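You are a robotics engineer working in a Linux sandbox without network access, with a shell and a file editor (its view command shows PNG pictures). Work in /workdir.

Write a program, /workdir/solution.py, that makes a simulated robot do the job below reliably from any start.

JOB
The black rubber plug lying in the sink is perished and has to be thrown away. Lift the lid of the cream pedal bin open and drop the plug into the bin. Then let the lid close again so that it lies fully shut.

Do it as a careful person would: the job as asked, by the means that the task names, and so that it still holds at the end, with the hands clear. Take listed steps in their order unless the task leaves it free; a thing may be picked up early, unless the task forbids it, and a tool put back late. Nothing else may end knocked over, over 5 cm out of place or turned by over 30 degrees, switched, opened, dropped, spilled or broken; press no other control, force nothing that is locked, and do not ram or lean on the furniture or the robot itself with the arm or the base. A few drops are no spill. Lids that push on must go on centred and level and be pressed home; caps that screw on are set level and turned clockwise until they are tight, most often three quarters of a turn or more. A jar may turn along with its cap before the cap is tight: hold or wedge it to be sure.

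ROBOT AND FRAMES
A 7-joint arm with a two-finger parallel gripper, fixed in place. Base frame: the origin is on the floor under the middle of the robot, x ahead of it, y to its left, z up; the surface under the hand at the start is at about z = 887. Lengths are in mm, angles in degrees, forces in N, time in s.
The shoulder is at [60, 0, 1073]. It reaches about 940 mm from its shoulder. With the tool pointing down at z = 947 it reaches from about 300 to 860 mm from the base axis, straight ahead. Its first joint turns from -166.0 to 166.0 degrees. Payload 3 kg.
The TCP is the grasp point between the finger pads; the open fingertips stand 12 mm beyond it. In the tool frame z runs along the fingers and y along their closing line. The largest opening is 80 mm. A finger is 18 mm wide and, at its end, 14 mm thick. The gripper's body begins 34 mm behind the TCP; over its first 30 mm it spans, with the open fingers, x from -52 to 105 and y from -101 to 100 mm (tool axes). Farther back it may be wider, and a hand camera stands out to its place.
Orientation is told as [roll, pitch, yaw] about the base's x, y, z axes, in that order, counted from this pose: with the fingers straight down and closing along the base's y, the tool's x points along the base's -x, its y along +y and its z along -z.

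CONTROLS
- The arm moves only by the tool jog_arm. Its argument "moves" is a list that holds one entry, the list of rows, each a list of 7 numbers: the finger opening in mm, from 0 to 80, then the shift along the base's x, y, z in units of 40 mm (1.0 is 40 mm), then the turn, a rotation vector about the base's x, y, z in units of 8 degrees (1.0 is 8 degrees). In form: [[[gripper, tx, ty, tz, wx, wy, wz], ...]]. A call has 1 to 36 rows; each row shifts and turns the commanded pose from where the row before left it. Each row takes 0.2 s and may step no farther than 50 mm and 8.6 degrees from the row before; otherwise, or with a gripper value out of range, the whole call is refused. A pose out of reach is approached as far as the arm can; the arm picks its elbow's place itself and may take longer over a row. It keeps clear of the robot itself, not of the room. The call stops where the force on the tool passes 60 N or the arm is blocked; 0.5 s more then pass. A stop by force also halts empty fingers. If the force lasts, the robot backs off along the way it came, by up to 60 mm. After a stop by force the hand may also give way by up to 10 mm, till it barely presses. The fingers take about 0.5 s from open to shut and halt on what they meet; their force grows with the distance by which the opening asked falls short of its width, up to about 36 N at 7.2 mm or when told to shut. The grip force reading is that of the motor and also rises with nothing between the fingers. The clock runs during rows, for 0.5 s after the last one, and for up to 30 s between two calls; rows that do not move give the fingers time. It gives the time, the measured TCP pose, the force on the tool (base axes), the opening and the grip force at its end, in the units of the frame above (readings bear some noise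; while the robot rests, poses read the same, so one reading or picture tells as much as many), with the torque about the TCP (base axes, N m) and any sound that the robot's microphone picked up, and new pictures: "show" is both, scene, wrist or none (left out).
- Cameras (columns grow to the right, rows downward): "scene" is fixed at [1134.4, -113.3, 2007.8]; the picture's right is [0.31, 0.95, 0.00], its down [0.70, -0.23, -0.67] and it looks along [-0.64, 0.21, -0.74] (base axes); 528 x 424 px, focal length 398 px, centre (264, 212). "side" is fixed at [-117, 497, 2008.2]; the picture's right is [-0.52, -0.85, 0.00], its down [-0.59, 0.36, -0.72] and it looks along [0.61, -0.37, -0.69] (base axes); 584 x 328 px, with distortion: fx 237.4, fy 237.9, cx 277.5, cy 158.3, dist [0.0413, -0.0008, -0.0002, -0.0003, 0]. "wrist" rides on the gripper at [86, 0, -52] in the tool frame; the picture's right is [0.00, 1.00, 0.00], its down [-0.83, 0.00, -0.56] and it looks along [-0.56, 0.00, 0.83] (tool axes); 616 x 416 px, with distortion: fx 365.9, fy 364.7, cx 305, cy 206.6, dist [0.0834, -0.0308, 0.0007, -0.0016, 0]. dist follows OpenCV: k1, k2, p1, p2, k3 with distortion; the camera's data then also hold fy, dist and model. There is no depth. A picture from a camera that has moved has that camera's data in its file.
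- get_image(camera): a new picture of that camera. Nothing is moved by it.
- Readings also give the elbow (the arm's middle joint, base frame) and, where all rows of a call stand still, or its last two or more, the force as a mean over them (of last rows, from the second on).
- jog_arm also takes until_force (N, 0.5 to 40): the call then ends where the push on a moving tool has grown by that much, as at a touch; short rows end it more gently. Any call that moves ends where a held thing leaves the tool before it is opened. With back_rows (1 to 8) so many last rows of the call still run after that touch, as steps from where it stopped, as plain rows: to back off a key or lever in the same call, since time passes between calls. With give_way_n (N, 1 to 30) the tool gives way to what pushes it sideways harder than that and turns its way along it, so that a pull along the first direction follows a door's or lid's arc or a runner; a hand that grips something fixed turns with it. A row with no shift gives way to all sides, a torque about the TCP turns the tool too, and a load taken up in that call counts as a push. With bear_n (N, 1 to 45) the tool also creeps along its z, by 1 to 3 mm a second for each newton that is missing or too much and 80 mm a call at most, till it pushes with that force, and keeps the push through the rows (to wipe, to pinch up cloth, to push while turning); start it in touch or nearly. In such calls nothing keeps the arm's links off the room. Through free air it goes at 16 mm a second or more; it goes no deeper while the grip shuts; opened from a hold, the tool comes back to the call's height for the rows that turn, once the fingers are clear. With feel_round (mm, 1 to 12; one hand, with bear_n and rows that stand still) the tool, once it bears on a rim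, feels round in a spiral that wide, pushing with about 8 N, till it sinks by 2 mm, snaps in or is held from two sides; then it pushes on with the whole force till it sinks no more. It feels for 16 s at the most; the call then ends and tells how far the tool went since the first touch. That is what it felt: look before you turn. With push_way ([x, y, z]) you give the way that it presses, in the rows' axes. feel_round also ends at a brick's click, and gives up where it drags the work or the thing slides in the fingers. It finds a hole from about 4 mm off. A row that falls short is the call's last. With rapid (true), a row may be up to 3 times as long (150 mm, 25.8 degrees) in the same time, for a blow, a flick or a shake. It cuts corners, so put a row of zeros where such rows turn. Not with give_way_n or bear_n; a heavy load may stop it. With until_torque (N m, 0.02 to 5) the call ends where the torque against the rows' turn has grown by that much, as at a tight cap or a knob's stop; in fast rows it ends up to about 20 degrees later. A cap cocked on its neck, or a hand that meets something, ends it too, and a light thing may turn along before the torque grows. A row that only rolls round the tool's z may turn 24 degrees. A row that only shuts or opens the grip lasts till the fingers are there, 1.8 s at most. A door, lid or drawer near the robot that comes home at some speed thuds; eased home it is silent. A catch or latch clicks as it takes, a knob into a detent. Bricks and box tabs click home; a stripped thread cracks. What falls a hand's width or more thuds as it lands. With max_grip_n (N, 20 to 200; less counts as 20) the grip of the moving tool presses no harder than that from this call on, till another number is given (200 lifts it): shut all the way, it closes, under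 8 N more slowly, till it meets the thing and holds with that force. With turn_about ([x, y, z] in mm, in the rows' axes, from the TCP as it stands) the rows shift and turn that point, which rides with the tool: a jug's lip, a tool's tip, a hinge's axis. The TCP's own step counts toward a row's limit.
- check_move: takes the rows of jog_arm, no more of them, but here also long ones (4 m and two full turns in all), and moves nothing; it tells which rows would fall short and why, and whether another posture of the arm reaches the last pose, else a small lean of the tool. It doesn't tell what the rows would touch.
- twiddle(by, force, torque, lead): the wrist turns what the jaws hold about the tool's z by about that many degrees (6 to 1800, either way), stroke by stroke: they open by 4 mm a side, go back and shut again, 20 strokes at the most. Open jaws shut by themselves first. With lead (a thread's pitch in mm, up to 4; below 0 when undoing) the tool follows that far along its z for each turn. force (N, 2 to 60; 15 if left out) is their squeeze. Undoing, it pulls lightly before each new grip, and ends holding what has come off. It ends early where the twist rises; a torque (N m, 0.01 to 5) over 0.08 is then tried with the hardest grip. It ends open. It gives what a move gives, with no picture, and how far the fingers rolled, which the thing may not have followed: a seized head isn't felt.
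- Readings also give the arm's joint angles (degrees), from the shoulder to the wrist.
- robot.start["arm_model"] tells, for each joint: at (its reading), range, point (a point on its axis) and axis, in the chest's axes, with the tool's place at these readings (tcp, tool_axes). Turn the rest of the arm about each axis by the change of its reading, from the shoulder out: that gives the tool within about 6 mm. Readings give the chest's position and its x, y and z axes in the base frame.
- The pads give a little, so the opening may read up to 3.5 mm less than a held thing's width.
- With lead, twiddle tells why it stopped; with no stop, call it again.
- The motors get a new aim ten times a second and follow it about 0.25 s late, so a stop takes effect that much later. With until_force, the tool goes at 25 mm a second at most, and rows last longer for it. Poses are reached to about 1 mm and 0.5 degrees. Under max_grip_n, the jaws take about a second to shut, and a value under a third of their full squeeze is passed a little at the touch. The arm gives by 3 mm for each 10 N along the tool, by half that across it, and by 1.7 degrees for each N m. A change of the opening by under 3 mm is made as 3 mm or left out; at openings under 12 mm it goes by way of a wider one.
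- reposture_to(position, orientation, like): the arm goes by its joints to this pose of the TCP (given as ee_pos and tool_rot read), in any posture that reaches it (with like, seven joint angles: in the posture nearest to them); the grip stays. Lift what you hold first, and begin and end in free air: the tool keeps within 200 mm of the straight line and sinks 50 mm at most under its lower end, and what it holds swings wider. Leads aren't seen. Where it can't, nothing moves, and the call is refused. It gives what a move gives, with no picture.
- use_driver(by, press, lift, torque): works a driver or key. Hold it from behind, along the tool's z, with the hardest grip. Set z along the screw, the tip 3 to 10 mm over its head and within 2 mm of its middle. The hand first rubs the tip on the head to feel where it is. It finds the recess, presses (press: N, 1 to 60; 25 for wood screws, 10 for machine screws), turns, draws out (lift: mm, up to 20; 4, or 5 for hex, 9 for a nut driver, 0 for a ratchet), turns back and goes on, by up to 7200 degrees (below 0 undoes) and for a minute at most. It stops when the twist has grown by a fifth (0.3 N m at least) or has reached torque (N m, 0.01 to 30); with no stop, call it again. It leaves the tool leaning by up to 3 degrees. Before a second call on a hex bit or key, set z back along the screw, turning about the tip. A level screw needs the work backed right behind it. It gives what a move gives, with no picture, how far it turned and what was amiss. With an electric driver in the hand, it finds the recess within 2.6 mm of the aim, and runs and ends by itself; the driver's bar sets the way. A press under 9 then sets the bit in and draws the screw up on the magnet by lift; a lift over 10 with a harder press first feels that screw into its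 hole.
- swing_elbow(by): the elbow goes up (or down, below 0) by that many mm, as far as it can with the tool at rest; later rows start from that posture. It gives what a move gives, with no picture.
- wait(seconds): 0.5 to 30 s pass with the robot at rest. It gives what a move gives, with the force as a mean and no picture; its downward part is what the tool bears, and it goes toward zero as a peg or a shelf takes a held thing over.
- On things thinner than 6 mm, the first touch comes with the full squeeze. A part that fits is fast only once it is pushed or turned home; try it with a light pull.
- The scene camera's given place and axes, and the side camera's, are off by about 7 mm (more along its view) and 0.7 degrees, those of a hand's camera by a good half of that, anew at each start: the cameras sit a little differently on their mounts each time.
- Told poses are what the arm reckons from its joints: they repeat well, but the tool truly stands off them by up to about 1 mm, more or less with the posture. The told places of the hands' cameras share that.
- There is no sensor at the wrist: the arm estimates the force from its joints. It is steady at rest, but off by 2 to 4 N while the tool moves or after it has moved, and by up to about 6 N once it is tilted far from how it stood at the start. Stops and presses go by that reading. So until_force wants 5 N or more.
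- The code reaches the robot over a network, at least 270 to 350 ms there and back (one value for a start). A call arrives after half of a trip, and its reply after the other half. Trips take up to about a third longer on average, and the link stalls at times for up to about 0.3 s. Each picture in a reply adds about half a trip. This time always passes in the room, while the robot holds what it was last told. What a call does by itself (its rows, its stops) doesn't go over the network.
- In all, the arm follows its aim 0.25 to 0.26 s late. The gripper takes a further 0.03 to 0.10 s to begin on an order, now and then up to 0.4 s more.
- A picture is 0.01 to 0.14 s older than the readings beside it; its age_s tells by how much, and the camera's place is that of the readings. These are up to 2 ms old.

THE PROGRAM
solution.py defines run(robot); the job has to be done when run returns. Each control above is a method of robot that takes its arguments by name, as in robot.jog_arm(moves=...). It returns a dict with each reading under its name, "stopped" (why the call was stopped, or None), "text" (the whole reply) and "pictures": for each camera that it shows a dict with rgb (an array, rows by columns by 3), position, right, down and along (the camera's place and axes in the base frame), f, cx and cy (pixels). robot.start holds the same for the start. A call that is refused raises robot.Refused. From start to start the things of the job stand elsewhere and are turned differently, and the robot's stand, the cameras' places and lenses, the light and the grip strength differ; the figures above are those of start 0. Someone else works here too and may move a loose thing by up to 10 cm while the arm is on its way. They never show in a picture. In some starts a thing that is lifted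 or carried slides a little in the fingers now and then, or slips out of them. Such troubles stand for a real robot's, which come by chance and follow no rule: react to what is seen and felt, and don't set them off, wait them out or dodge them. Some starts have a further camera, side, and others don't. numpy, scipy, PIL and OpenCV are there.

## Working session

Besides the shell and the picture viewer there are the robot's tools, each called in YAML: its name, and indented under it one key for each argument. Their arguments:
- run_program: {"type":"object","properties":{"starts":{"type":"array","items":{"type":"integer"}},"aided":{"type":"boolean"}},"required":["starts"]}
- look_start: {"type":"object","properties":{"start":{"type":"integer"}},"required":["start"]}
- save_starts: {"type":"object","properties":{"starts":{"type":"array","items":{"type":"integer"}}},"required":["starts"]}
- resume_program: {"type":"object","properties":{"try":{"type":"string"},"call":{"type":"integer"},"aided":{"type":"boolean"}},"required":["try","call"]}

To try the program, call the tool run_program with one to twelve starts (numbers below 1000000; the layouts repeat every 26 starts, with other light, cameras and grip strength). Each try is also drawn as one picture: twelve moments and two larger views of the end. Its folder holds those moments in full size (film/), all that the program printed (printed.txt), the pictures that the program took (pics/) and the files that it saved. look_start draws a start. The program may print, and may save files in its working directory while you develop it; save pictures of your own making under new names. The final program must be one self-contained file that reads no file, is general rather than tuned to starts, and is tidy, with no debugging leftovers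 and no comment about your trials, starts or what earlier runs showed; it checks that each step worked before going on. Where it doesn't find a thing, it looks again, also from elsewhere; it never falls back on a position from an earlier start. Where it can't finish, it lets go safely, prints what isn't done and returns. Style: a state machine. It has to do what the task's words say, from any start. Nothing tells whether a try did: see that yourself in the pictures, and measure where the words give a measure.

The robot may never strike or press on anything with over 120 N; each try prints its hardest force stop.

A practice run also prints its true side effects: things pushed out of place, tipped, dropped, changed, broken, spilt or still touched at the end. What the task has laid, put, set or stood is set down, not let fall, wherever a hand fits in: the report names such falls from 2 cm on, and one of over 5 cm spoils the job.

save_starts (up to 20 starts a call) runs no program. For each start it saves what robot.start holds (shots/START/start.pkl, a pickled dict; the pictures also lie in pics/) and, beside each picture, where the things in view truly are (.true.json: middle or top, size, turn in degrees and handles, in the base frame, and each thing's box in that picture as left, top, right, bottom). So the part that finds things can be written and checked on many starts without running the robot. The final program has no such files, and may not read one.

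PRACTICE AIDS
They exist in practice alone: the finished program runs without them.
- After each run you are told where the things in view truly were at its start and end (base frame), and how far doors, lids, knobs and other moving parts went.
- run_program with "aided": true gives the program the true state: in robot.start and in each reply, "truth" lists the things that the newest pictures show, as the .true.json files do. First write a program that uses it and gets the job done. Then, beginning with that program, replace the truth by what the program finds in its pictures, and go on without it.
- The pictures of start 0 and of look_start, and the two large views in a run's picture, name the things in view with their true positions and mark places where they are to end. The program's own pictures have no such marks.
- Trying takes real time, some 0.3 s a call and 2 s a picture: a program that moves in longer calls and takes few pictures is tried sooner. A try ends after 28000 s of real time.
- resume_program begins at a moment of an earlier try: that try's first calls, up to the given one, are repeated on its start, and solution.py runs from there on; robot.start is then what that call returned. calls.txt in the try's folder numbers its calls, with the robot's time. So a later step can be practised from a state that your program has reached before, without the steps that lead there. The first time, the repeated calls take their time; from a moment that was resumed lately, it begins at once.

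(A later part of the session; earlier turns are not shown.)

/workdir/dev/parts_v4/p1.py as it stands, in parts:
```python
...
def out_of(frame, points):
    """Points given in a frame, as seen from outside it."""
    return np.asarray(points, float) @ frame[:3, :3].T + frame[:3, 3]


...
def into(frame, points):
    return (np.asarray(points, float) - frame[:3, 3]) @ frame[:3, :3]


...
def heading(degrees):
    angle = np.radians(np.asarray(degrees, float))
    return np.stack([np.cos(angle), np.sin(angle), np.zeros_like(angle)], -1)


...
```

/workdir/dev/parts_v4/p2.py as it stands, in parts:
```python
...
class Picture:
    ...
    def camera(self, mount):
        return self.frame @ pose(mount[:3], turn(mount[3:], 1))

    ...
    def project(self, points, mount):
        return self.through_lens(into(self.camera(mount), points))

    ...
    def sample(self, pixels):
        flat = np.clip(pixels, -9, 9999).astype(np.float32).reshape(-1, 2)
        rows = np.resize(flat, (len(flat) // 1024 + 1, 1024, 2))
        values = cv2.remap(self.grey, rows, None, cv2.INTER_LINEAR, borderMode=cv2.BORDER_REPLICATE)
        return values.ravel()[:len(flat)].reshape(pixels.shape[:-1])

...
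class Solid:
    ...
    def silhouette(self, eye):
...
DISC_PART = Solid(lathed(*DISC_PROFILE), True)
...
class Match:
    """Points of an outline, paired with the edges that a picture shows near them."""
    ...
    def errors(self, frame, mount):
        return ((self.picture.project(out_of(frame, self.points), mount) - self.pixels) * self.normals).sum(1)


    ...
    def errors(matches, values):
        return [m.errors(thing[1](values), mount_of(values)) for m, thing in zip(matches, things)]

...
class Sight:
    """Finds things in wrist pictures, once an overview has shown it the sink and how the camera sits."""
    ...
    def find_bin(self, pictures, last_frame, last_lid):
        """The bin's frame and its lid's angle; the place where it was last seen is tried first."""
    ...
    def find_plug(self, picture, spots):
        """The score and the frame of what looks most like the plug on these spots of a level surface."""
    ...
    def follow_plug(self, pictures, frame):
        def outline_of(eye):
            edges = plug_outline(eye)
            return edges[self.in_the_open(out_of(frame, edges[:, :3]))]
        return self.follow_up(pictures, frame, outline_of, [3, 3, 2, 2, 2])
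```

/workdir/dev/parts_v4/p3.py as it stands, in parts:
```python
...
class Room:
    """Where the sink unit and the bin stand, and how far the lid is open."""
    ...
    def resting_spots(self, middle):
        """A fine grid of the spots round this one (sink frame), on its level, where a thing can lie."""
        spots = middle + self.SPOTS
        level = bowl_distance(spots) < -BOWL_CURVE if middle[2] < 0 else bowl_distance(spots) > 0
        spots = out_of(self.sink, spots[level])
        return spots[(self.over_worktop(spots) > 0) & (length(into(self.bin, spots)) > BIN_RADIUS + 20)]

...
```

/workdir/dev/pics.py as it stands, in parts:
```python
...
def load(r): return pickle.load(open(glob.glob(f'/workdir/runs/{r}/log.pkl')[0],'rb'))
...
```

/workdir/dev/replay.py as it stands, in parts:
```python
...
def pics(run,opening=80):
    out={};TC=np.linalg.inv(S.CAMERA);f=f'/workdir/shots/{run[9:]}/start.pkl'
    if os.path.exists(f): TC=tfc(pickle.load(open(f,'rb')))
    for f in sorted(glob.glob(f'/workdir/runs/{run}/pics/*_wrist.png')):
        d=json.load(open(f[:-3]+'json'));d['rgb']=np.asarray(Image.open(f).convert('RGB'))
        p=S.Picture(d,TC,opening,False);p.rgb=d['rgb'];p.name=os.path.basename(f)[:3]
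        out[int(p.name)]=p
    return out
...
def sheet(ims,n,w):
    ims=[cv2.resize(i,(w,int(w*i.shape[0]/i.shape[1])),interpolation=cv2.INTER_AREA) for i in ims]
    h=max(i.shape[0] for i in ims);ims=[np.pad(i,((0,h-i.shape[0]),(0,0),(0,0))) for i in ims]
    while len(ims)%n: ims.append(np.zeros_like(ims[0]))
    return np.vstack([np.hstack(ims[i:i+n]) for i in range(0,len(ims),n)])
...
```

```bash
cd /workdir/dev && cat parts/p4.py; cat replay.py; cat rough.py
```

```text
# ---------------------------------------------------------------------------- the arm

class Arm:
    """The robot's controls and its newest readings. A move that is stopped raises Snag."""

    ROWS = 36

    def __init__(self, robot):
        self.robot, self.opening = robot, FULL_OPENING
        self.read(robot.start)
        self.tool_from_camera = np.linalg.inv(told_frame(robot.start['pictures']['wrist'])) @ self.pose

    def read(self, reply):
        axes = Rotation.from_euler('xyz', reply['tool_rot'], degrees=True).as_matrix() @ DOWN
        self.pose = pose(reply['ee_pos'], axes)
        self.joints, self.width = np.array(reply['joint angles'], float), reply['grip_width']

    def call(self, control, **arguments):
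        reply = control(**arguments)
        self.read(reply)
        if reply['stopped']:
            raise Snag(f"the arm stopped: {reply['stopped']}")

    @property
    def loaded(self):
        return self.opening == 0 and self.width > 1

    def picture(self):
        data = self.robot.get_image(camera='wrist')['pictures']['wrist']
        return Picture(data, self.tool_from_camera, self.width, self.loaded)

    def grip(self, opening):
        self.opening = float(opening)
        self.call(self.robot.jog_arm, moves=[[[self.opening, 0, 0, 0, 0, 0, 0]] * 3], show='none')

    def follow(self, poses, step=40.0, **options):
        """Move the tool straight from pose to pose, by the given step a row at most."""
        way = [self.pose]
        for goal in poses:
            start = way[-1]
            shift, spin = pose_gap(start, goal)
            shares = np.linspace(0, 1, int(max(length(shift) / step, length(spin) / 7)) + 2)[1:]
            way += list(pose(start[:3, 3] + shares[:, None] * shift, turn(spin, shares) @ start[:3, :3]))
        for first in range(1, len(way), self.ROWS):
            part = np.array([self.pose, *way[first:first + self.ROWS]])
            shift, spin = pose_gap(part[:-1], part[1:])
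            rows = np.column_stack([np.full(len(shift), self.opening), shift / 40, spin / 8])
            self.call(self.robot.jog_arm, moves=[rows.tolist()], show='none', **options)
            shift, spin = pose_gap(self.pose, part[-1])
            if length(shift) > 6 or length(spin) > 3:
                raise Snag('the arm fell short')

    def feel_along(self, poses):
        """Follow the poses slowly, as far as the first touch."""
        with contextlib.suppress(Snag):
            self.follow(poses, 25, until_force=10)

    def back_along(self, poses):
        """From wherever the tool has got to in a stroke, back to its start."""
        for _ in range(3):
            nearest = length(poses[:, :3, 3] - self.pose[:3, 3]).argmin()
            with contextlib.suppress(Snag):
                return self.follow(poses[max(nearest - 1, 0)::-1], 20)
        raise Snag('the way back is blocked')

    def repose(self, joints):
        """A short straight move of the joints."""
        goal = tool_pose(joints)
        try:
            self.call(self.robot.reposture_to, position=goal[:3, 3].tolist(), like=joints.tolist(),
                      orientation=Rotation.from_matrix(goal[:3, :3] @ DOWN).as_euler('xyz', degrees=True).tolist())
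        except self.robot.Refused:
            self.follow(tool_pose(np.linspace(self.joints, joints, 7)[1:]))


# ---------------------------------------------------------------------------- the job

class State(enum.Enum):
    SURVEY = enum.auto()
    CHECK_BIN = enum.auto()
    OPEN_LID = enum.auto()
    FIND_PLUG = enum.auto()
    PICK_PLUG = enum.auto()
    DROP_PLUG = enum.auto()
    LOOK_IN_BIN = enum.auto()
    LEAVE_PLUG = enum.auto()
    SHUT_LID = enum.auto()
    WITHDRAW = enum.auto()
    END = enum.auto()


def overview_pose(bearings):
    """High up and near the robot, above anything on the worktop, with the camera looking outward."""
    return pose(SHOULDER, turn(Z, bearings)) @ pose([270, 0, 427], turn(Y, 3) @ DOWN)


class Job:
    """The state machine. Each state is a method that gives the next state, or raises Snag."""

    def __init__(self, robot):
        self.arm, self.random = Arm(robot), np.random.default_rng(0)
        self.visits = collections.Counter()
        self.sight = self.room = self.planner = self.home = self.plug = self.pick = None
        self.binned = self.abandoned = self.shut = self.at_work = False

    def run(self):
        states = {  # what a state does, where a snag leads, how often it may be visited, and where it leads then
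            State.SURVEY: (self.survey, State.SURVEY, 3, State.END),
            State.CHECK_BIN: (self.check_bin, State.CHECK_BIN, 30, State.WITHDRAW),
            State.OPEN_LID: (self.open_lid, State.CHECK_BIN, 6, State.LEAVE_PLUG),
            State.FIND_PLUG: (self.find_plug, State.LOOK_IN_BIN, 12, State.LEAVE_PLUG),
            State.PICK_PLUG: (self.pick_plug, State.FIND_PLUG, 12, State.LEAVE_PLUG),
            State.DROP_PLUG: (self.drop_plug, State.CHECK_BIN, 8, State.LEAVE_PLUG),
            State.LOOK_IN_BIN: (self.look_in_bin, State.FIND_PLUG, 5, State.LEAVE_PLUG),
            State.LEAVE_PLUG: (self.leave_plug, State.LEAVE_PLUG, 3, State.WITHDRAW),
            State.SHUT_LID: (self.shut_lid, State.CHECK_BIN, 6, State.WITHDRAW),
            State.WITHDRAW: (self.withdraw, State.WITHDRAW, 3, State.END),
        }
        state = State.SURVEY
        while state is not State.END:
            action, after_snag, limit, after_limit = states[state]
            self.visits[state] += 1
            try:
                state = action() if self.visits[state] <= limit else after_limit
            except (Snag, self.arm.robot.Refused) as snag:
                print(f'{state.name}: {snag}')
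                state = after_snag
        self.report()

    def report(self):
        undone = [what for done, what in ((self.binned, 'the plug has not been seen in the bin'),
                                          (self.shut, 'the lid has not been seen to lie shut'),
                                          (not self.at_work, 'the arm has not been withdrawn')) if not done]
        print(f"Not done: {'; '.join(undone)}." if undone else 'Done: the plug lies in the bin and the lid is shut.')

    # ------------------------------------------------------------------------ states

    def survey(self):
        """Look over the sink unit from above, wider each time."""
        arm, visit, pictures = self.arm, self.visits[State.SURVEY], [self.arm.picture()]
        here = bearing(arm.pose[:3, 3] - SHOULDER)
        if visit == 1:
            arm.follow([pose(Z * 40) @ arm.pose, overview_pose(here)])
        for stop in np.linspace(1, -1, 3 + visit) * np.copysign(45 + 12 * visit, here):
            arm.follow(overview_pose(np.linspace(here, stop, int(abs(stop - here) / 6.5) + 2)[1:]))
            pictures.append(arm.picture())
            here = stop
        self.sight, self.home = Sight(pictures), arm.joints
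        frame, lid = self.sight.find_bin(pictures, None, 0)
        self.room = Room(self.sight.sink, frame, lid)
        self.planner, self.at_work = Planner(self.room, self.random), True
        return State.CHECK_BIN

    def check_bin(self):
        """Measure the bin and its lid from two sides, and choose what comes next."""
        room = self.room
        middle = bearing(room.bin[:3, 0] * 0.6 + unit((SHOULDER - room.bin[:3, 3]) * [1, 1, 0]))
        nearer = np.copysign(35, heading(middle + 90) @ (self.arm.pose[:3, 3] - room.bin[:3, 3]))
        target = out_of(room.bin, Z * (BIN_HEIGHT - 40 + 1.4 * room.lid))
        pictures = [self.look(target, [middle + side + self.random.uniform(-10, 10), 38, 420], [18, 14, 60])
                    for side in (nearer, -nearer)]
        room.bin, room.lid = self.sight.find_bin(pictures, room.bin, room.lid)
        room.sink, self.shut = self.sight.sink, room.lid < LID_SHUT
        if self.binned or self.abandoned:
            return State.WITHDRAW if self.shut else State.SHUT_LID
        if room.lid < LID_OPEN - 12:
            return State.OPEN_LID
        if self.arm.loaded:
            return State.DROP_PLUG
        return State.FIND_PLUG if self.pick is None else State.LOOK_IN_BIN

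    def open_lid(self):
        """Lift the lid by its tab until it stands by itself."""
        self.empty_hand()
        self.lead_lid(LID_OPEN)
        return State.CHECK_BIN

    def find_plug(self):
        """Look in the bowl, and then wherever the plug may have fallen."""
        if self.arm.loaded:
            return State.DROP_PLUG
        best = 0
        for place in np.array(PLUG_PLACES, float):
            with contextlib.suppress(Snag):  # some places may be out of reach
                picture = self.look(out_of(self.room.sink, place), [self.random.uniform(0, 360), 84, 480], [90, 8, 60])
                score, plug = self.sight.find_plug(picture, self.room.resting_spots(place))
                if score > best:
                    best, self.plug = score, plug
            if best > PLUG_SURE:
                break
        if best < PLUG_LIKELY:
            raise Snag('no plug is seen')
        return State.PICK_PLUG

    def pick_plug(self):
        """Go down to the plug in stages, looking at it after each, and lift it."""
        arm, pictures = self.arm, []
        stroke = self.planner.pick_stroke(arm.joints, self.plug)

        def aim():
            pictures.append(arm.picture())
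            plug, share = self.sight.follow_plug(pictures, self.plug)
            if share > 0.45:
                grasp = stroke.poses[-1, :3, 3]
                stroke.poses = pose(out_of(plug, into(self.plug, grasp)) - grasp) @ stroke.poses
                self.plug = plug
            return share

        arm.grip(46 if self.plug[2, 2] > 0 else FULL_OPENING)
        self.travel(stroke.joints)
        try:
            arm.follow(stroke.poses[1:5], 25)
            aim()
            arm.follow(stroke.poses[5:-1], 25)
            if aim() < 0.15:
                raise Snag("the plug isn't where it was seen")
            arm.feel_along(stroke.poses[-2:])
            aim()
            gap = pose_gap(arm.pose, stroke.poses[-1])[0]
            if length(gap[:2]) > 5 or abs(gap[2]) > 9:
                return State.PICK_PLUG  # it isn't between the fingers: plan anew for how it is seen to lie
            arm.grip(0)
            self.pick = stroke
        finally:
            arm.back_along(stroke.poses)
        if not arm.loaded:
            raise Snag('the fingers came up empty')
        return State.DROP_PLUG

    def drop_plug(self):
        """Lower the plug into the bin's mouth and let it go."""
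        arm = self.arm
        stroke = self.planner.drop_stroke(arm.joints)
        self.travel(stroke.joints)
        self.confirm(DRUM_PARTS)
        try:
            arm.follow(stroke.poses[1:], 20)
            if not arm.loaded:
                raise Snag('the plug has slipped out of the fingers')
            arm.grip(FULL_OPENING)
        finally:
            arm.back_along(stroke.poses)
        return State.LOOK_IN_BIN

    def look_in_bin(self):
        """See that the plug lies on the bin's floor."""
        room = self.room
        for _ in range(2):
            wanted = [bearing(room.bin[:3, 0]) + self.random.uniform(-90, 90), 87, 480]
            picture = self.look(out_of(room.bin, Z * FOOT_TOP), wanted, [90, 4, 50])
            if self.sight.find_plug(picture, room.bin_spots())[0] > PLUG_DIM:
                self.binned = True
                return State.CHECK_BIN
        raise Snag('no plug is seen in the bin')

    def leave_plug(self):
        """Give up on the plug, so that only the lid is left to shut."""
        self.empty_hand()
        self.abandoned = True
        return State.CHECK_BIN

    def shut_lid(self):
        """Ease the lid down onto the rim."""
        self.lead_lid(0)
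        return State.CHECK_BIN

    def withdraw(self):
        """Take the empty hand up and away from everything."""
        self.empty_hand()
        self.travel(self.home)
        self.at_work = False
        return State.END

    # ------------------------------------------------------------------------ their parts

    def tool_balls(self):
        return LOAD_BALLS if self.arm.loaded else finger_balls(self.arm.opening)

    def travel(self, goal):
        arm = self.arm
        for posture in self.planner.route(arm.joints, goal, self.tool_balls(), arm.loaded):
            for joints in np.linspace(arm.joints, posture, int(abs(posture - arm.joints).max() / 35) + 2)[1:]:
                arm.repose(joints)

    def look(self, target, wanted, leeway):
        self.travel(self.planner.view(self.arm.joints, target, wanted, leeway, self.tool_balls()).joints)
        return self.arm.picture()

    def confirm(self, parts):
        """Make sure from close by that these parts of the bin are still where they were seen."""
        room = self.room
        _, share = self.sight.follow_up([self.arm.picture()], room.bin, lambda eye: bin_outline(parts, eye, room.lid),
                                        [2, 2, 1, 0, 0])
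        if share < 0.3:
            raise Snag("the bin or its lid isn't where it was seen")

    def lead_lid(self, end):
        """Take the tab between the open fingers and lead the lid to this angle, slowly at the last."""
        arm = self.arm
        stroke = self.planner.lid_stroke(arm.joints, self.room.lid, end)
        arm.grip(stroke.choice[0])
        self.travel(stroke.joints)
        self.confirm([DOME_PART, TAB_PART])
        self.shut = False
        try:
            arm.follow(stroke.poses[:2], 10, until_force=12)
            arm.follow(stroke.poses[2:-3], 15)
            arm.follow(stroke.poses[-3:-2], 2)
        except Snag:
            arm.back_along(stroke.poses[:-2])
            raise
        self.room.lid = end
        arm.follow(stroke.poses[-2:-1], 2)
        arm.follow(stroke.poses[-1:], 10)

    def empty_hand(self):
        """If the plug is held, set it down where it was picked up."""
        arm = self.arm
        if arm.loaded:
            self.travel(self.pick.joints)
            try:
                arm.follow(self.pick.poses[1:-1], 20)
                arm.feel_along(self.pick.poses[-1:])
                arm.grip(min(arm.width + 30, FULL_OPENING))
            finally:
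                arm.back_along(self.pick.poses)


def run(robot):
    Job(robot).run()
import sys,glob,json,os
sys.path.insert(0,'/workdir')
import numpy as np,cv2
from PIL import Image
import solution as S
np.set_printoptions(precision=1,suppress=True,linewidth=160)
import pickle
def tfc(l): return np.linalg.inv(S.told_frame(l['pictures']['wrist']))@S.pose(l['ee_pos'],S.Rotation.from_euler('xyz',l['tool_rot'],degrees=True).as_matrix()@S.DOWN)
def pics(run,opening=80):
    out={};TC=np.linalg.inv(S.CAMERA);f=f'/workdir/shots/{run[9:]}/start.pkl'
    if os.path.exists(f): TC=tfc(pickle.load(open(f,'rb')))
    for f in sorted(glob.glob(f'/workdir/runs/{run}/pics/*_wrist.png')):
        d=json.load(open(f[:-3]+'json'));d['rgb']=np.asarray(Image.open(f).convert('RGB'))
        p=S.Picture(d,TC,opening,False);p.rgb=d['rgb'];p.name=os.path.basename(f)[:3]
        out[int(p.name)]=p
    return out
def overlay(p,mount,frame,lid):
    im=p.rgb[:,:,::-1].copy()
    e=S.moved(frame,S.bin_outline(S.BIN_PARTS,S.into(frame,p.camera(mount)[:3,3]),lid))
    for x,y in p.project(e[:,:3],mount): cv2.circle(im,(int(round(x)),int(round(y))),1,(0,0,255),-1)
    cv2.putText(im,p.name,(5,25),0,.9,(0,255,255),2)
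    return im
def sheet(ims,n,w):
    ims=[cv2.resize(i,(w,int(w*i.shape[0]/i.shape[1])),interpolation=cv2.INTER_AREA) for i in ims]
    h=max(i.shape[0] for i in ims);ims=[np.pad(i,((0,h-i.shape[0]),(0,0),(0,0))) for i in ims]
    while len(ims)%n: ims.append(np.zeros_like(ims[0]))
    return np.vstack([np.hstack(ims[i:i+n]) for i in range(0,len(ims),n)])
if __name__=='__main__':
    P=list(pics(sys.argv[1]).values())[1:]
    s=S.Sight(P[:5]);fr,lid=s.find_bin(P[:5],None,0)
    print(s.values,fr[:3,3],S.bearing(fr[:3,0]),lid,s.fit_bin(P[:5],fr,lid)[0])
    ims=[overlay(p,s.mount,fr,lid) for p in P[:5]]
    fr,lid=s.find_bin(P[5:7],fr,lid)
    print(s.values,fr[:3,3],S.bearing(fr[:3,0]),lid,s.fit_bin(P[5:7],fr,lid)[0])
    ims+=[overlay(p,s.mount,fr,lid) for p in P[5:9]]
    cv2.imwrite('a.jpg',sheet(ims,3,480))
from bin_eval import *
def rough(s,p,f):
    o=S.heading(np.arange(0,360,15));R=[]
    for rad in (30,24,18):
        v=np.log(p.sample(p.project(S.out_of(f,o*rad+S.Z*2),s.mount)));R.append(np.median(abs(v-np.roll(v,1))))
    return R
def best(s,p,spots,tilts):
    b=(-9,)
    for t in tilts:
        c=spots+S.Z*(3+33*np.sin(np.radians(t)))
        for a in S.turn(S.Z,np.arange(0,360,40) if t else [0])@S.turn(S.Y,t):
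            sc=s.plug_scores(p,c,a)
            if sc.max()>b[0]: b=(sc.max(),S.pose(c[sc.argmax()],a))
    return b
out=[]
for r in [r for r in sorted(os.listdir('/workdir/runs')) if r>='019' and r not in('021_start92583','025_start985971') and os.path.exists(f'/workdir/runs/{r}/pics')][int(sys.argv[1])::2]:
    P=list(pics(r).values())[1:];s=S.Sight(P[:5]);fr,lid=s.find_bin(P[:5],None,0);room=S.Room(s.sink,fr,85);s.landmarks=None
    def add(k,p,spots,tilts):
        sc,f=best(s,p,spots,tilts);q=S.copy.copy(p);q.rgb=None
        out.append(dict(kind=k,run=r,name=p.name,score=sc,rough=rough(s,p,f),dist=S.length(f[:3,3]-p.frame[:3,3]),p=q,s=s,spots=spots))
    P[10].opening=46
    add('bowl',P[10],room.resting_spots(np.array([0,0,-240.])),[0])
    p=min([p for p in P[10:] if p.frame[2,2]<-.95],key=lambda p:S.length(S.into(fr,p.frame[:3,3])[:2]));add('bin',p,room.bin_spots(),[0])
    sp=room.resting_spots(np.array([0,430,-240.]));c=S.out_of(s.sink,[0,430,-240])
    for p in P:
        if p.shows(p.project(sp[::50],s.mount)).mean()>.8 and S.unit(p.frame[:3,3]-c)[2]>.85: add('scourer',p,sp,[0,24,134])
pickle.dump(out,open(f'ro{sys.argv[1]}.pkl','wb'))
```

```bash
cd /workdir/dev && cat tail_scour.py; ls ../runs | grep 027; cat > sc1.py <<'E'
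from bin_eval import *
ims=[];out=[]
for n in (7,35,37,12,49,36):
    r=f'027_start{n}'
    P=list(pics(r).values())[1:];s=S.Sight(P[:5]);fr,lid=s.find_bin(P[:5],None,0);room=S.Room(s.sink,fr,0);s.landmarks=None
    sp=room.resting_spots(np.array([0,430,-240.]))
    for p in P[7:]:
        sc,f=s.find_plug(p,sp)
        print(r,p.name,round(sc,2),S.into(s.sink,f[:3,3]),f[2,2].round(2))
        c=p.project(f[:3,3],s.mount).astype(int)
        im=np.pad(p.rgb[:,:,::-1],((60,60),(60,60),(0,0)))[c[1]:c[1]+120,c[0]:c[0]+120].copy()
        im=cv2.resize(im,(240,240));cv2.putText(im,f'{n} {sc:.2f}',(3,18),0,.6,(0,255,255),2);ims.append(im)
        out.append(dict(kind='scourer',run=r,name=p.name,score=sc,p=p,s=s,spots=sp))
r='026_start203304';A=pics(r);P=list(A.values())[1:];s=S.Sight(P[:5]);fr,lid=s.find_bin(P[:5],None,0);room=S.Room(s.sink,fr,0);s.landmarks=None
sp=room.resting_spots(np.array([0,430,-240.]));p=A[88];sc,f=s.find_plug(p,sp);print(sc)
c=p.project(f[:3,3],s.mount).astype(int)
im=np.pad(p.rgb[:,:,::-1],((60,60),(60,60),(0,0)))[c[1]:c[1]+120,c[0]:c[0]+120].copy()
im=cv2.resize(im,(240,240));cv2.putText(im,f'{sc:.2f}',(3,18),0,.6,(0,255,255),2);ims.append(im)
out.append(dict(kind='scourer',run=r,name=p.name,score=sc,p=p,s=s,spots=sp))
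pickle.dump(out,open('sc.pkl','wb'))
cv2.imwrite('a.jpg',sheet(ims,6,200))
E
OMP_NUM_THREADS=1 python3 sc1.py
```

```text
def run(robot):
    import pickle
    job = Job(robot); job.visits[State.SURVEY] = 1
    job.survey(); job.check_bin(); n = 0
    for k in range(4):
        with contextlib.suppress(Snag):
            job.look(out_of(job.room.sink, [0, 430, -240]), [90 * k, 84 - 3 * k, 480], [90, 8, 60]); n += 1
    print(n)
027_start12
027_start35
027_start36
027_start37
027_start49
027_start7
027_start7 029 0.9 [ 136.   431.4 -223.1] 0.92
027_start7 031 0.91 [ 126.8  434.1 -210. ] -0.72
027_start7 035 0.51 [ 132.4  433.2 -221.2] 0.92
027_start7 037 0.47 [ 131.2  430.9 -222. ] 0.92
027_start35 026 0.82 [  81.3  337.2 -222.3] 0.91
027_start35 029 0.5 [  82.7  336.1 -222.2] 0.92
027_start35 031 0.53 [  83.4  333.3 -222.3] 0.92
027_start37 026 0.76 [  83.8  350.  -222. ] 0.92
027_start37 029 0.87 [  80.4  348.9 -222. ] 0.91
027_start37 031 0.51 [  81.5  348.7 -221.9] 0.92
027_start37 033 0.51 [  85.3  352.1 -236. ] 1.0
027_start12 027 0.56 [  80.5  353.7 -223. ] 0.92
027_start12 029 0.91 [  76.3  356.4 -213.1] -0.71
027_start12 032 0.4 [  79.1  346.8 -222.5] 0.92
027_start12 034 0.59 [  84.3  350.5 -236.3] 1.0
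027_start49 028 0.96 [ -61.2  429.1 -237.1] 1.0
027_start49 030 0.79 [ -59.   427.9 -236.1] 1.0
027_start49 032 0.68 [ -58.4  428.2 -221.8] 0.92
027_start49 035 0.87 [ -58.   427.6 -223.9] 0.92
027_start36 025 0.75 [  82.9  499.6 -235.6] 1.0
027_start36 027 0.93 [  81.4  494.  -222.7] 0.91
027_start36 030 0.86 [  80.3  495.5 -221.9] 0.92
027_start36 032 0.66 [  79.1  497.7 -220.9] 0.92
0.9237439077355978
```

View /workdir/dev/a.jpg

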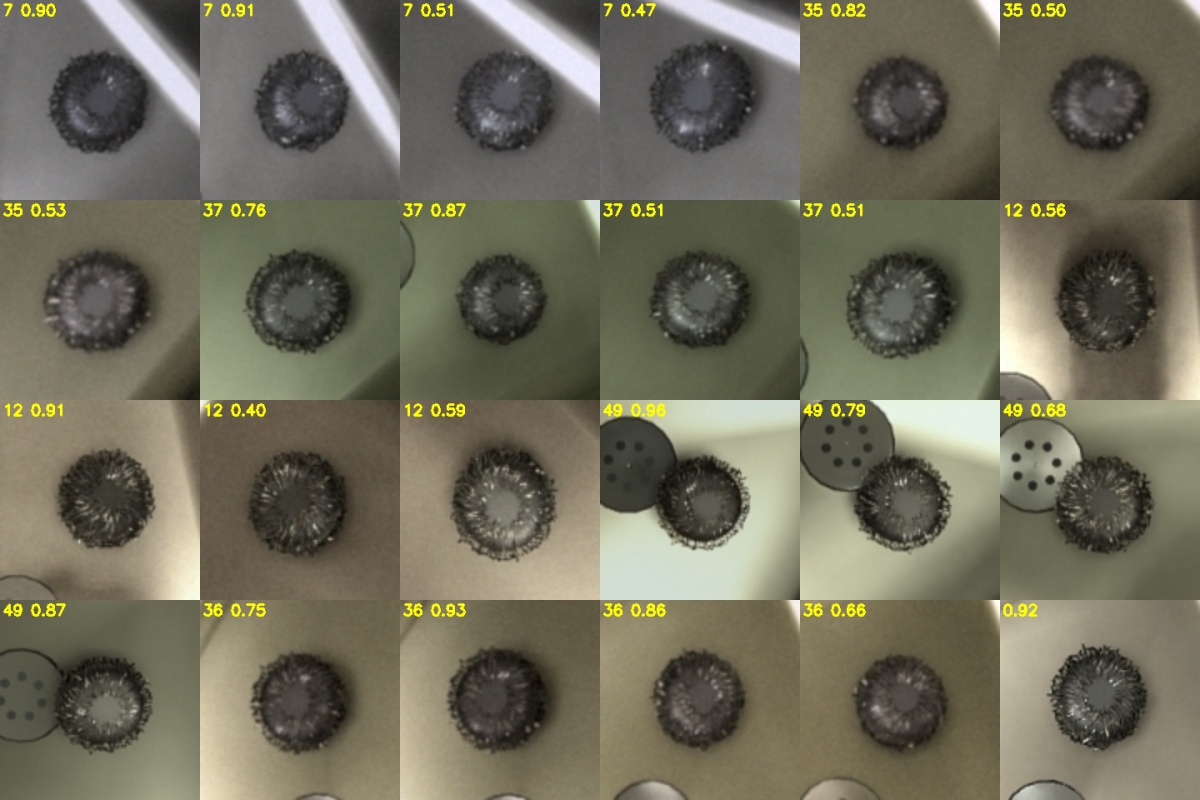

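```bash
cd /workdir/dev && cat census.py | head -30; ls ../shots | wc -l; python3 - <<'E'
import json,glob,collections
c=collections.Counter()
for f in glob.glob('/workdir/shots/*/pics/*scene.true.json'):
    d=json.load(open(f))
    L=d if isinstance(d,list) else d.get('things',d)
    for t in L:
        c[t['name'] if isinstance(t,dict) else t]+=1
print(c)
print(json.dumps(d)[:1500])
E
```

```text
from util import *
import os,collections
S=sorted(int(s) for s in os.listdir('/workdir/shots') if s.isdigit())
for s in S:
    T=truth(s);p=T.get('sink plug');b=T.get('pedal bin');l=T.get('pedal bin lid')
    if p and p['tilt'] or b['tilt'] or s%26==25: print(s,s%26,p['tilt'],b['tilt'],b['centre'],l['centre'],b['yaw'],start(s)['ee_pos'])
82
Counter({'pedal bin lid': 82, 'pedal bin': 82, 'sink plug': 81, 'pedal': 30, 'extractor switch': 22, 'mixer lever': 4, 'mixer head': 4, 'mixer spout': 4, 'water heat dial': 4, 'gas cock': 3, 'water heater switch': 3})
{"time_s": 0.0, "things": [{"name": "pedal bin lid", "centre": [567.0, -82.0, 1256.0], "handles": [[468.0, -175.0, 1244.0]], "moves": "turns", "axis": [-0.69, 0.73, 0.0], "pivot": [658.0, 5.0, 1242.0], "now": -0.0, "shut_open": [0.0, 94.0], "box": [230, 249, 356, 369]}, {"name": "sink plug", "centre": [579.0, 367.0, 667.0], "size": [66.0, 66.0, 29.0], "yaw": -31.0, "tilt": 0, "foot_top_z": [653.0, 682.0], "box": [206, 283, 225, 300]}, {"name": "pedal bin", "centre": [567.0, -81.0, 1065.0], "size": [250.0, 250.0, 345.0], "yaw": -47.0, "tilt": 0, "foot_top_z": [893.0, 1238.0], "box": [233, 249, 349, 420]}, {"name": "extractor switch", "centre": [878.0, -261.0, 1469.0], "handles": [[874.0, -261.0, 1468.0]], "moves": "turns", "axis": [-0.01, 1.0, 0.0], "pivot": [880.0, -261.0, 1469.0], "now": -10.0, "shut_open": [-10.0, 10.0], "box":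 [494, 197, 528, 240]}, {"name": "pedal", "centre": [458.0, -184.0, 932.0], "handles": [[456.0, -186.0, 937.0]], "moves": "turns", "axis": [0.69, -0.73, 0.0], "pivot": [637.0, -16.0, 929.0], "now": -0.0, "shut_open": [0.0, 6.0], "box": [253, 410, 295, 424]}]}
```

```bash
cd /workdir/dev && cat > sc2.py <<'E'
from bin_eval import *
D=pickle.load(open('ro0.pkl','rb'))+pickle.load(open('ro1.pkl','rb'))
ims=[]
for d in [d for d in D if d['kind']=='bowl'][::3]:
    p,s=d['p'],d['s'];sc,f=s.find_plug(p,d['spots'])
    rgb=pics(d['run'])[int(d['name'])].rgb
    c=p.project(f[:3,3],s.mount).astype(int)
    im=np.pad(rgb[:,:,::-1],((60,60),(60,60),(0,0)))[c[1]:c[1]+120,c[0]:c[0]+120].copy()
    im=cv2.resize(im,(240,240));cv2.putText(im,f'{sc:.2f}',(3,18),0,.6,(0,255,255),2);ims.append(im)
cv2.imwrite('a.jpg',sheet(ims,6,200))
E
OMP_NUM_THREADS=1 python3 sc2.py
```

```text
(no output)
```

View /workdir/dev/a.jpg

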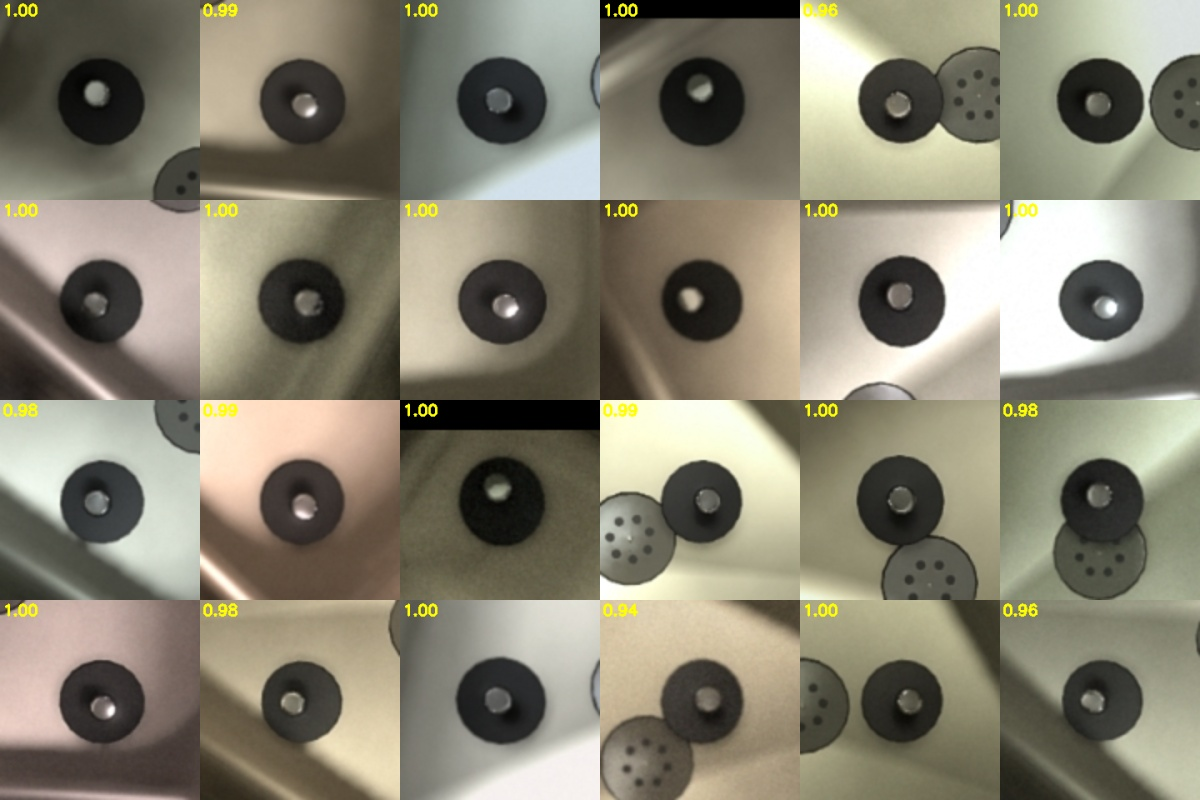

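```bash
cd /workdir/dev && cat > sc3.py <<'E'
from bin_eval import *
np.set_printoptions(precision=3)
D=[d for d in pickle.load(open('ro0.pkl','rb'))+pickle.load(open('ro1.pkl','rb')) if d['kind']!='scourer']+pickle.load(open('sc.pkl','rb'))
R={}
for d in D:
    p,s=d['p'],d['s'];sc,f=s.find_plug(p,d['spots']);d['f']=f;d['score']=sc
    o=S.heading(np.arange(0,360,7.5));ft=[sc,s.follow_plug([p],f)[1]]
    for rad in (29,26,22):
        v=np.log(p.sample(p.project(S.out_of(f,o*rad+S.Z*2),s.mount)))
        ft.append(np.median(abs(2*v-np.roll(v,1)-np.roll(v,-1))))
    for rad in (37,39):
        v=np.log(p.sample(p.project(S.out_of(f,o*rad),s.mount)))
        ft.append(np.median(abs(2*v-np.roll(v,1)-np.roll(v,-1))))
    m=S.Match(p,S.DISC_PART.silhouette(S.into(f,p.camera(s.mount)[:3,3])),f,s.mount,3)
    e=abs(m.errors(f,s.mount));ft+= [np.median(e) if len(e) else 9,(e<0.5).sum()/max(m.expected,1)]
    R.setdefault(d['kind'],[]).append(ft)
for k,v in R.items():
    print(k,len(v));print(np.quantile(v,[0,.05,.5,.95,1],axis=0))
pickle.dump(D,open('all_pl.pkl','wb'))
E
OMP_NUM_THREADS=1 python3 sc3.py
```

```text
bowl 72
[[0.906 0.889 0.009 0.009 0.007 0.005 0.004 0.109 0.683]
 [0.962 0.916 0.012 0.01  0.009 0.005 0.005 0.123 0.742]
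 [0.999 0.958 0.022 0.02  0.018 0.011 0.01  0.193 0.974]
 [1.    1.    0.057 0.051 0.046 0.023 0.023 0.338 1.   ]
 [1.    1.    0.082 0.086 0.073 0.033 0.028 0.422 1.   ]]
bin 72
[[0.171 0.122 0.027 0.027 0.023 0.014 0.013 0.09  0.029]
 [0.291 0.2   0.037 0.029 0.026 0.02  0.018 0.12  0.096]
 [0.974 0.97  0.063 0.057 0.049 0.035 0.038 0.181 0.881]
 [0.992 1.    0.116 0.105 0.099 0.073 0.069 0.614 1.   ]
 [0.995 1.    0.146 0.129 0.149 0.099 0.091 0.904 1.   ]]
scourer 24
[[0.403 0.42  0.092 0.087 0.064 0.033 0.017 0.619 0.167]
 [0.475 0.438 0.108 0.103 0.069 0.037 0.02  0.679 0.186]
 [0.758 0.656 0.14  0.141 0.121 0.08  0.043 0.923 0.275]
 [0.93  0.738 0.236 0.212 0.206 0.152 0.1   1.375 0.389]
 [0.956 0.829 0.24  0.272 0.261 0.221 0.153 1.386 0.439]]
```

```bash
cd /workdir/dev && cat plug_eval.py; echo -----; cat plug_test.py; echo ----; cat hook_drop.py; cat tail.py; cat mk.sh mkh.sh; ls ../runs | grep -E '^01[5-8]|^022'
```

```text
from carry import *
np.set_printoptions(precision=1)
for d in sorted(sum((glob.glob(f'/workdir/runs/{a}*') for a in sys.argv[1:]),[])):
    D=load(d.split('/')[-1]);L=D['log']
    if D['sink'] is None: continue
    S=Sight.__new__(Sight);S.values=np.r_[D['mount'],D['sink'][:3,3],bearing(D['sink'][:3,0])];room=Room(D['sink'],pose([0,0,-999]),0);plug=None
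    for i,(n,k,l,w) in enumerate(L):
        if isinstance(l,dict) and 'grip_width' in l: wd=l['grip_width']
        if n!='get_image' or w not in('find_plug','pick_plug') or wd<25 and wd>1: continue
        T=[t for t in l.get('truth') or [] if 'plug' in t['name'] and t['centre'][2]>500]
        if not T: continue
        T=T[0];P=Picture(l['pictures']['wrist'],wd)
        if w=='find_plug':
            sc,plug=S.find_plug(P,room.resting_spots(np.array([0,0,-240.])));Ps=[]
            kc=P.contrast(*[P.project(out_of(plug,heading(np.arange(0,360,15))*r+Z*h),S.mount) for r,h in((30,0),(5,26))]).mean()
            print('\n'+d[14:].replace('start',''),i,'T%d'%T['tilt'],'%.2f k%.2f'%(sc,kc),end='')
        Ps.append(P);plug,sh=S.follow_plug(Ps[1:] or Ps,plug)
        e=out_of(plug,Z*11.5)-T['centre']
        print(' | %.1f %.1f t%.0f s%.0f'%(length(e[:2]),e[2],np.degrees(np.arccos(plug[2,2])),sh*100),end='')
-----
import time,sys
from util import *
exec(''.join(open(f'parts/p{i}.py').read() for i in (1,2,3)))
np.set_printoptions(precision=2,suppress=True,linewidth=220)
F=pickle.load(open('fit8.pkl','rb'))
ims=[]
for s in F:
    v=F[s];sink=upright(*v[6:10]);m=v[:6]
    L=pickle.load(open(f'../runs/008_start{s}/log.pkl','rb'))
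    T=[t for l in L for t in l.get('truth',[]) if 'plug' in t['name']][0]
    spots=out_of(sink,grid(np.arange(-190,191,3),np.arange(-165,166,3),[-BOWL_DEPTH]).reshape(-1,3))
    o=[]
    for l in L:
        if 'wrist' not in l['pictures']:continue
        p=Picture(l['pictures']['wrist'],l['grip_width'])
        sc=plug_score(p,m,spots+Z*PLUG_RIM,np.eye(3));d=length(spots[:,:2]-T['centre'][:2])
        o.append('%.2f/%.2f'%(sc[d<8].max(),sc[d>20].max()))
        if sc[d<8].max()>.3:
            u=p.project(np.array(T['centre']),m);ims.append(cv2.resize(cv2.getRectSubPix(l['pictures']['wrist']['rgb'][:,:,::-1].copy(),(90,90),tuple(map(float,u))),(180,180),interpolation=cv2.INTER_CUBIC))
    print(s,*o)
L=pickle.load(open('../runs/004_start19/log.pkl','rb'))
b=montage([l['pictures']['wrist']['rgb'][:,:,::-1] for l in L if 'wrist' in l['pictures']][-8:],4,360)
a=montage(ims,8)
cv2.imwrite('a.jpg',np.vstack([a,b]))
----
    R = np.random.default_rng(int(abs(sum(robot.start['joint angles'])) * 10) + int(robot.start['pictures']['wrist']['rgb'].sum()))
    dp = job.drop_plug
    def dp2():
        arm = job.arm
        if job.visits[State.DROP_PLUG] <= NDROP:
            mode = R.choice(MODES); spy.say('INJECT', mode); K = job.room.sink
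            def go(place, lo, hi):
                def shape(c): return pose(np.broadcast_to(place, (len(c), 3)), turn(Z, c[:, 0]) @ turn(Y, c[:, 1]) @ turn(Z, c[:, 2]) @ DOWN)[:, None], c[:, 0] * 0
                st = job.planner.stroke(arm.joints, shape, [(-180, 180), (lo, hi), (-180, 180)], LOAD_BALLS)
                for q in job.planner.route(arm.joints, st.joints, LOAD_BALLS, False):
                    for j in np.linspace(arm.joints, q, int(abs(q - arm.joints).max() / 35) + 2)[1:]: arm.repose(j)
            try:
                if mode == 1: go(out_of(K, [R.uniform(-60, 60), R.uniform(-80, 80), 90]), 60, 85)
                if mode == 2: go(out_of(K, [-200 if into(K, job.room.bin[:3, 3])[0] > 0 else 200, R.uniform(-450, -280), 78]), 0, 10)
                if mode == 3: go(out_of(job.room.bin, [20, 0, 480]), 20, 100)
                if mode == 4: go(out_of(K, [R.uniform(-100, 100), R.uniform(-100, 100), R.uniform(-150, 0)]), 0, 30)
                if mode == 5:
                    for _ in range(10):
                        p = np.array([R.choice([-1, 1]) * R.uniform(165, 186), R.uniform(-120, 120), -232]) if R.random() < .5 else np.array([R.uniform(-140, 140), R.choice([-1, 1]) * R.uniform(140, 160), -232])
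                        try: st = job.planner.pick_stroke(arm.joints, pose(out_of(K, p) + Z * 14)); break
                        except Snag: spy.say('no place', p)
                    spy.say('place', p); job.travel(st.joints); arm.follow(st.poses[1:-1]); arm.feel_along(st.poses[-1:]); arm.grip(40); arm.back_along(st.poses)
            except Snag as e: spy.say('inject failed', e)
            arm.grip(80); arm.grip(80); arm.grip(0)
            raise Snag('injected')
        return dp()
    job.drop_plug = dp2


# ---- development logging
import pickle, time
np.set_printoptions(precision=1, suppress=True, linewidth=200)
class Spy:
    def __init__(s, r):
        s.r = r; s.start = r.start; s.Refused = r.Refused; s.log = [('start', {}, dict(r.start), '')]; s.T = {}; s.where = ''; s.t = 0; s.out = open('notes.txt', 'w')
        s.see(r.start)
    def see(s, l):
        for t in l.get('truth') or []: s.T[t['name']] = t
        s.t = l.get('time', s.t)
    def say(s, *a): print(len(s.log) - 1, 't%.0f' % s.t, *a, file=s.out, flush=True)
    def __getattr__(s, n):
        f = getattr(s.r, n)
        def g(**k):
            try: l = f(**k)
            except s.Refused as e:
                s.log.append((n, k, str(e), s.where)); s.say('REFUSED', n, str(e)[:200]); raise
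            s.log.append((n, k, dict(l), s.where)); s.see(l)
            x = {a: b for a, b in l.items() if a not in ('time','ee_pos','tool_rot','ft_force','ft_torque','grip_width','grip_force','joint angles','stopped','text','pictures','truth','elbow','chest position','chest axes','mean force','taken') and not a.startswith('joints allow')}
            if x or l.get('stopped'): s.say('EXTRA', n, x, l.get('stopped'))
            if n == 'reposture_to' and abs(np.array(l['joint angles']) - k['like']).max() > 6: s.say('POSTURE', np.array(k['like']), l['joint angles'])
            return l
        return g
def run(robot):
    spy = Spy(robot); job = Job(spy)
    def wrap(o, n, after=None):
        f = getattr(o, n)
        def g(*a, **k):
            if not after: spy.where = n; spy.say('==', n)
            try: r = f(*a, **k)
            except Snag as e:
                if not after: spy.say('SNAG', e)
                raise
            if after: after(r, a)
            return r
        setattr(o, n, g)
    for st in State:
        if hasattr(job, st.name.lower()): wrap(job, st.name.lower())
    def bin_(r, a):
        T = spy.T.get('pedal bin'); L = spy.T.get('pedal bin lid'); t = [144, 0, 354]
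        v = np.r_[r[2][:3, 3], bearing(r[2][:3, 0])]
        if T and L: v = into(upright(*T['centre'][:2], T['foot_top_z'][0], T['yaw'] - 90) @ lid_swing(L['now']), out_of(r[2] @ lid_swing(r[3]), t)) - t
        spy.say('  bin', v, 'lid %.1f' % r[3], L and L['now'], 'share %.2f' % r[0])
    def up_(r, a):
        T = spy.T.get('sink plug')
        if a[4][3]: spy.say('  plug', r[0][:3, 3] - ([*T['centre'][:2], T['foot_top_z'][0] + 3] if T else 0), T and (T['tilt'], into(job.room.sink, T['centre'])), 'up %.2f share %.2f' % (r[0][2, 2], r[1]))
        else: spy.say('  confirm', r[0][:3, 3] - a[2][:3, 3], 'share %.2f' % r[1])
    wrap(Sight, 'find_plug', lambda r, a: spy.say('  score %.2f' % r[0]))
    wrap(Sight, 'fit_bin', bin_); wrap(Sight, 'follow_up', up_)
    wrap(job.arm, 'grip', lambda r, a: spy.say('  grip %.0f' % a[0], job.arm.width))
    wrap(Planner, 'lid_stroke', lambda r, a: spy.say('  stroke', np.round(r.choice), np.round(r.joints)))
    # HOOK
    try: job.run()
    finally:
        spy.say('end; mount', job.sight and job.sight.mount, 'cpu %.0f' % time.process_time())
        pickle.dump(dict(log=spy.log, mount=job.sight and job.sight.mount, sink=job.room and job.room.sink), open('log.pkl', 'wb'))
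#!/bin/sh
cd /workdir/dev
cat parts/p1.py parts/p2.py parts/p3.py parts/p4.py $1 > ../solution.py && python -c "import ast;ast.parse(open('../solution.py').read())"
#!/bin/sh
cd /workdir/dev
python - "$1" "$2" <<'P'
import sys
open('tail_h.py','w').write(open('tail.py').read().replace('    # HOOK\n',open(sys.argv[1]).read())+'\n'+sys.argv[2]+'\n')
P
./mk.sh tail_h.py
015_start39
015_start40
015_start42
015_start45
015_start46
015_start47
016_start103
016_start30
016_start32
016_start36
017_start207
017_start33
017_start34
017_start37
017_start41
018_start52
018_start63
```

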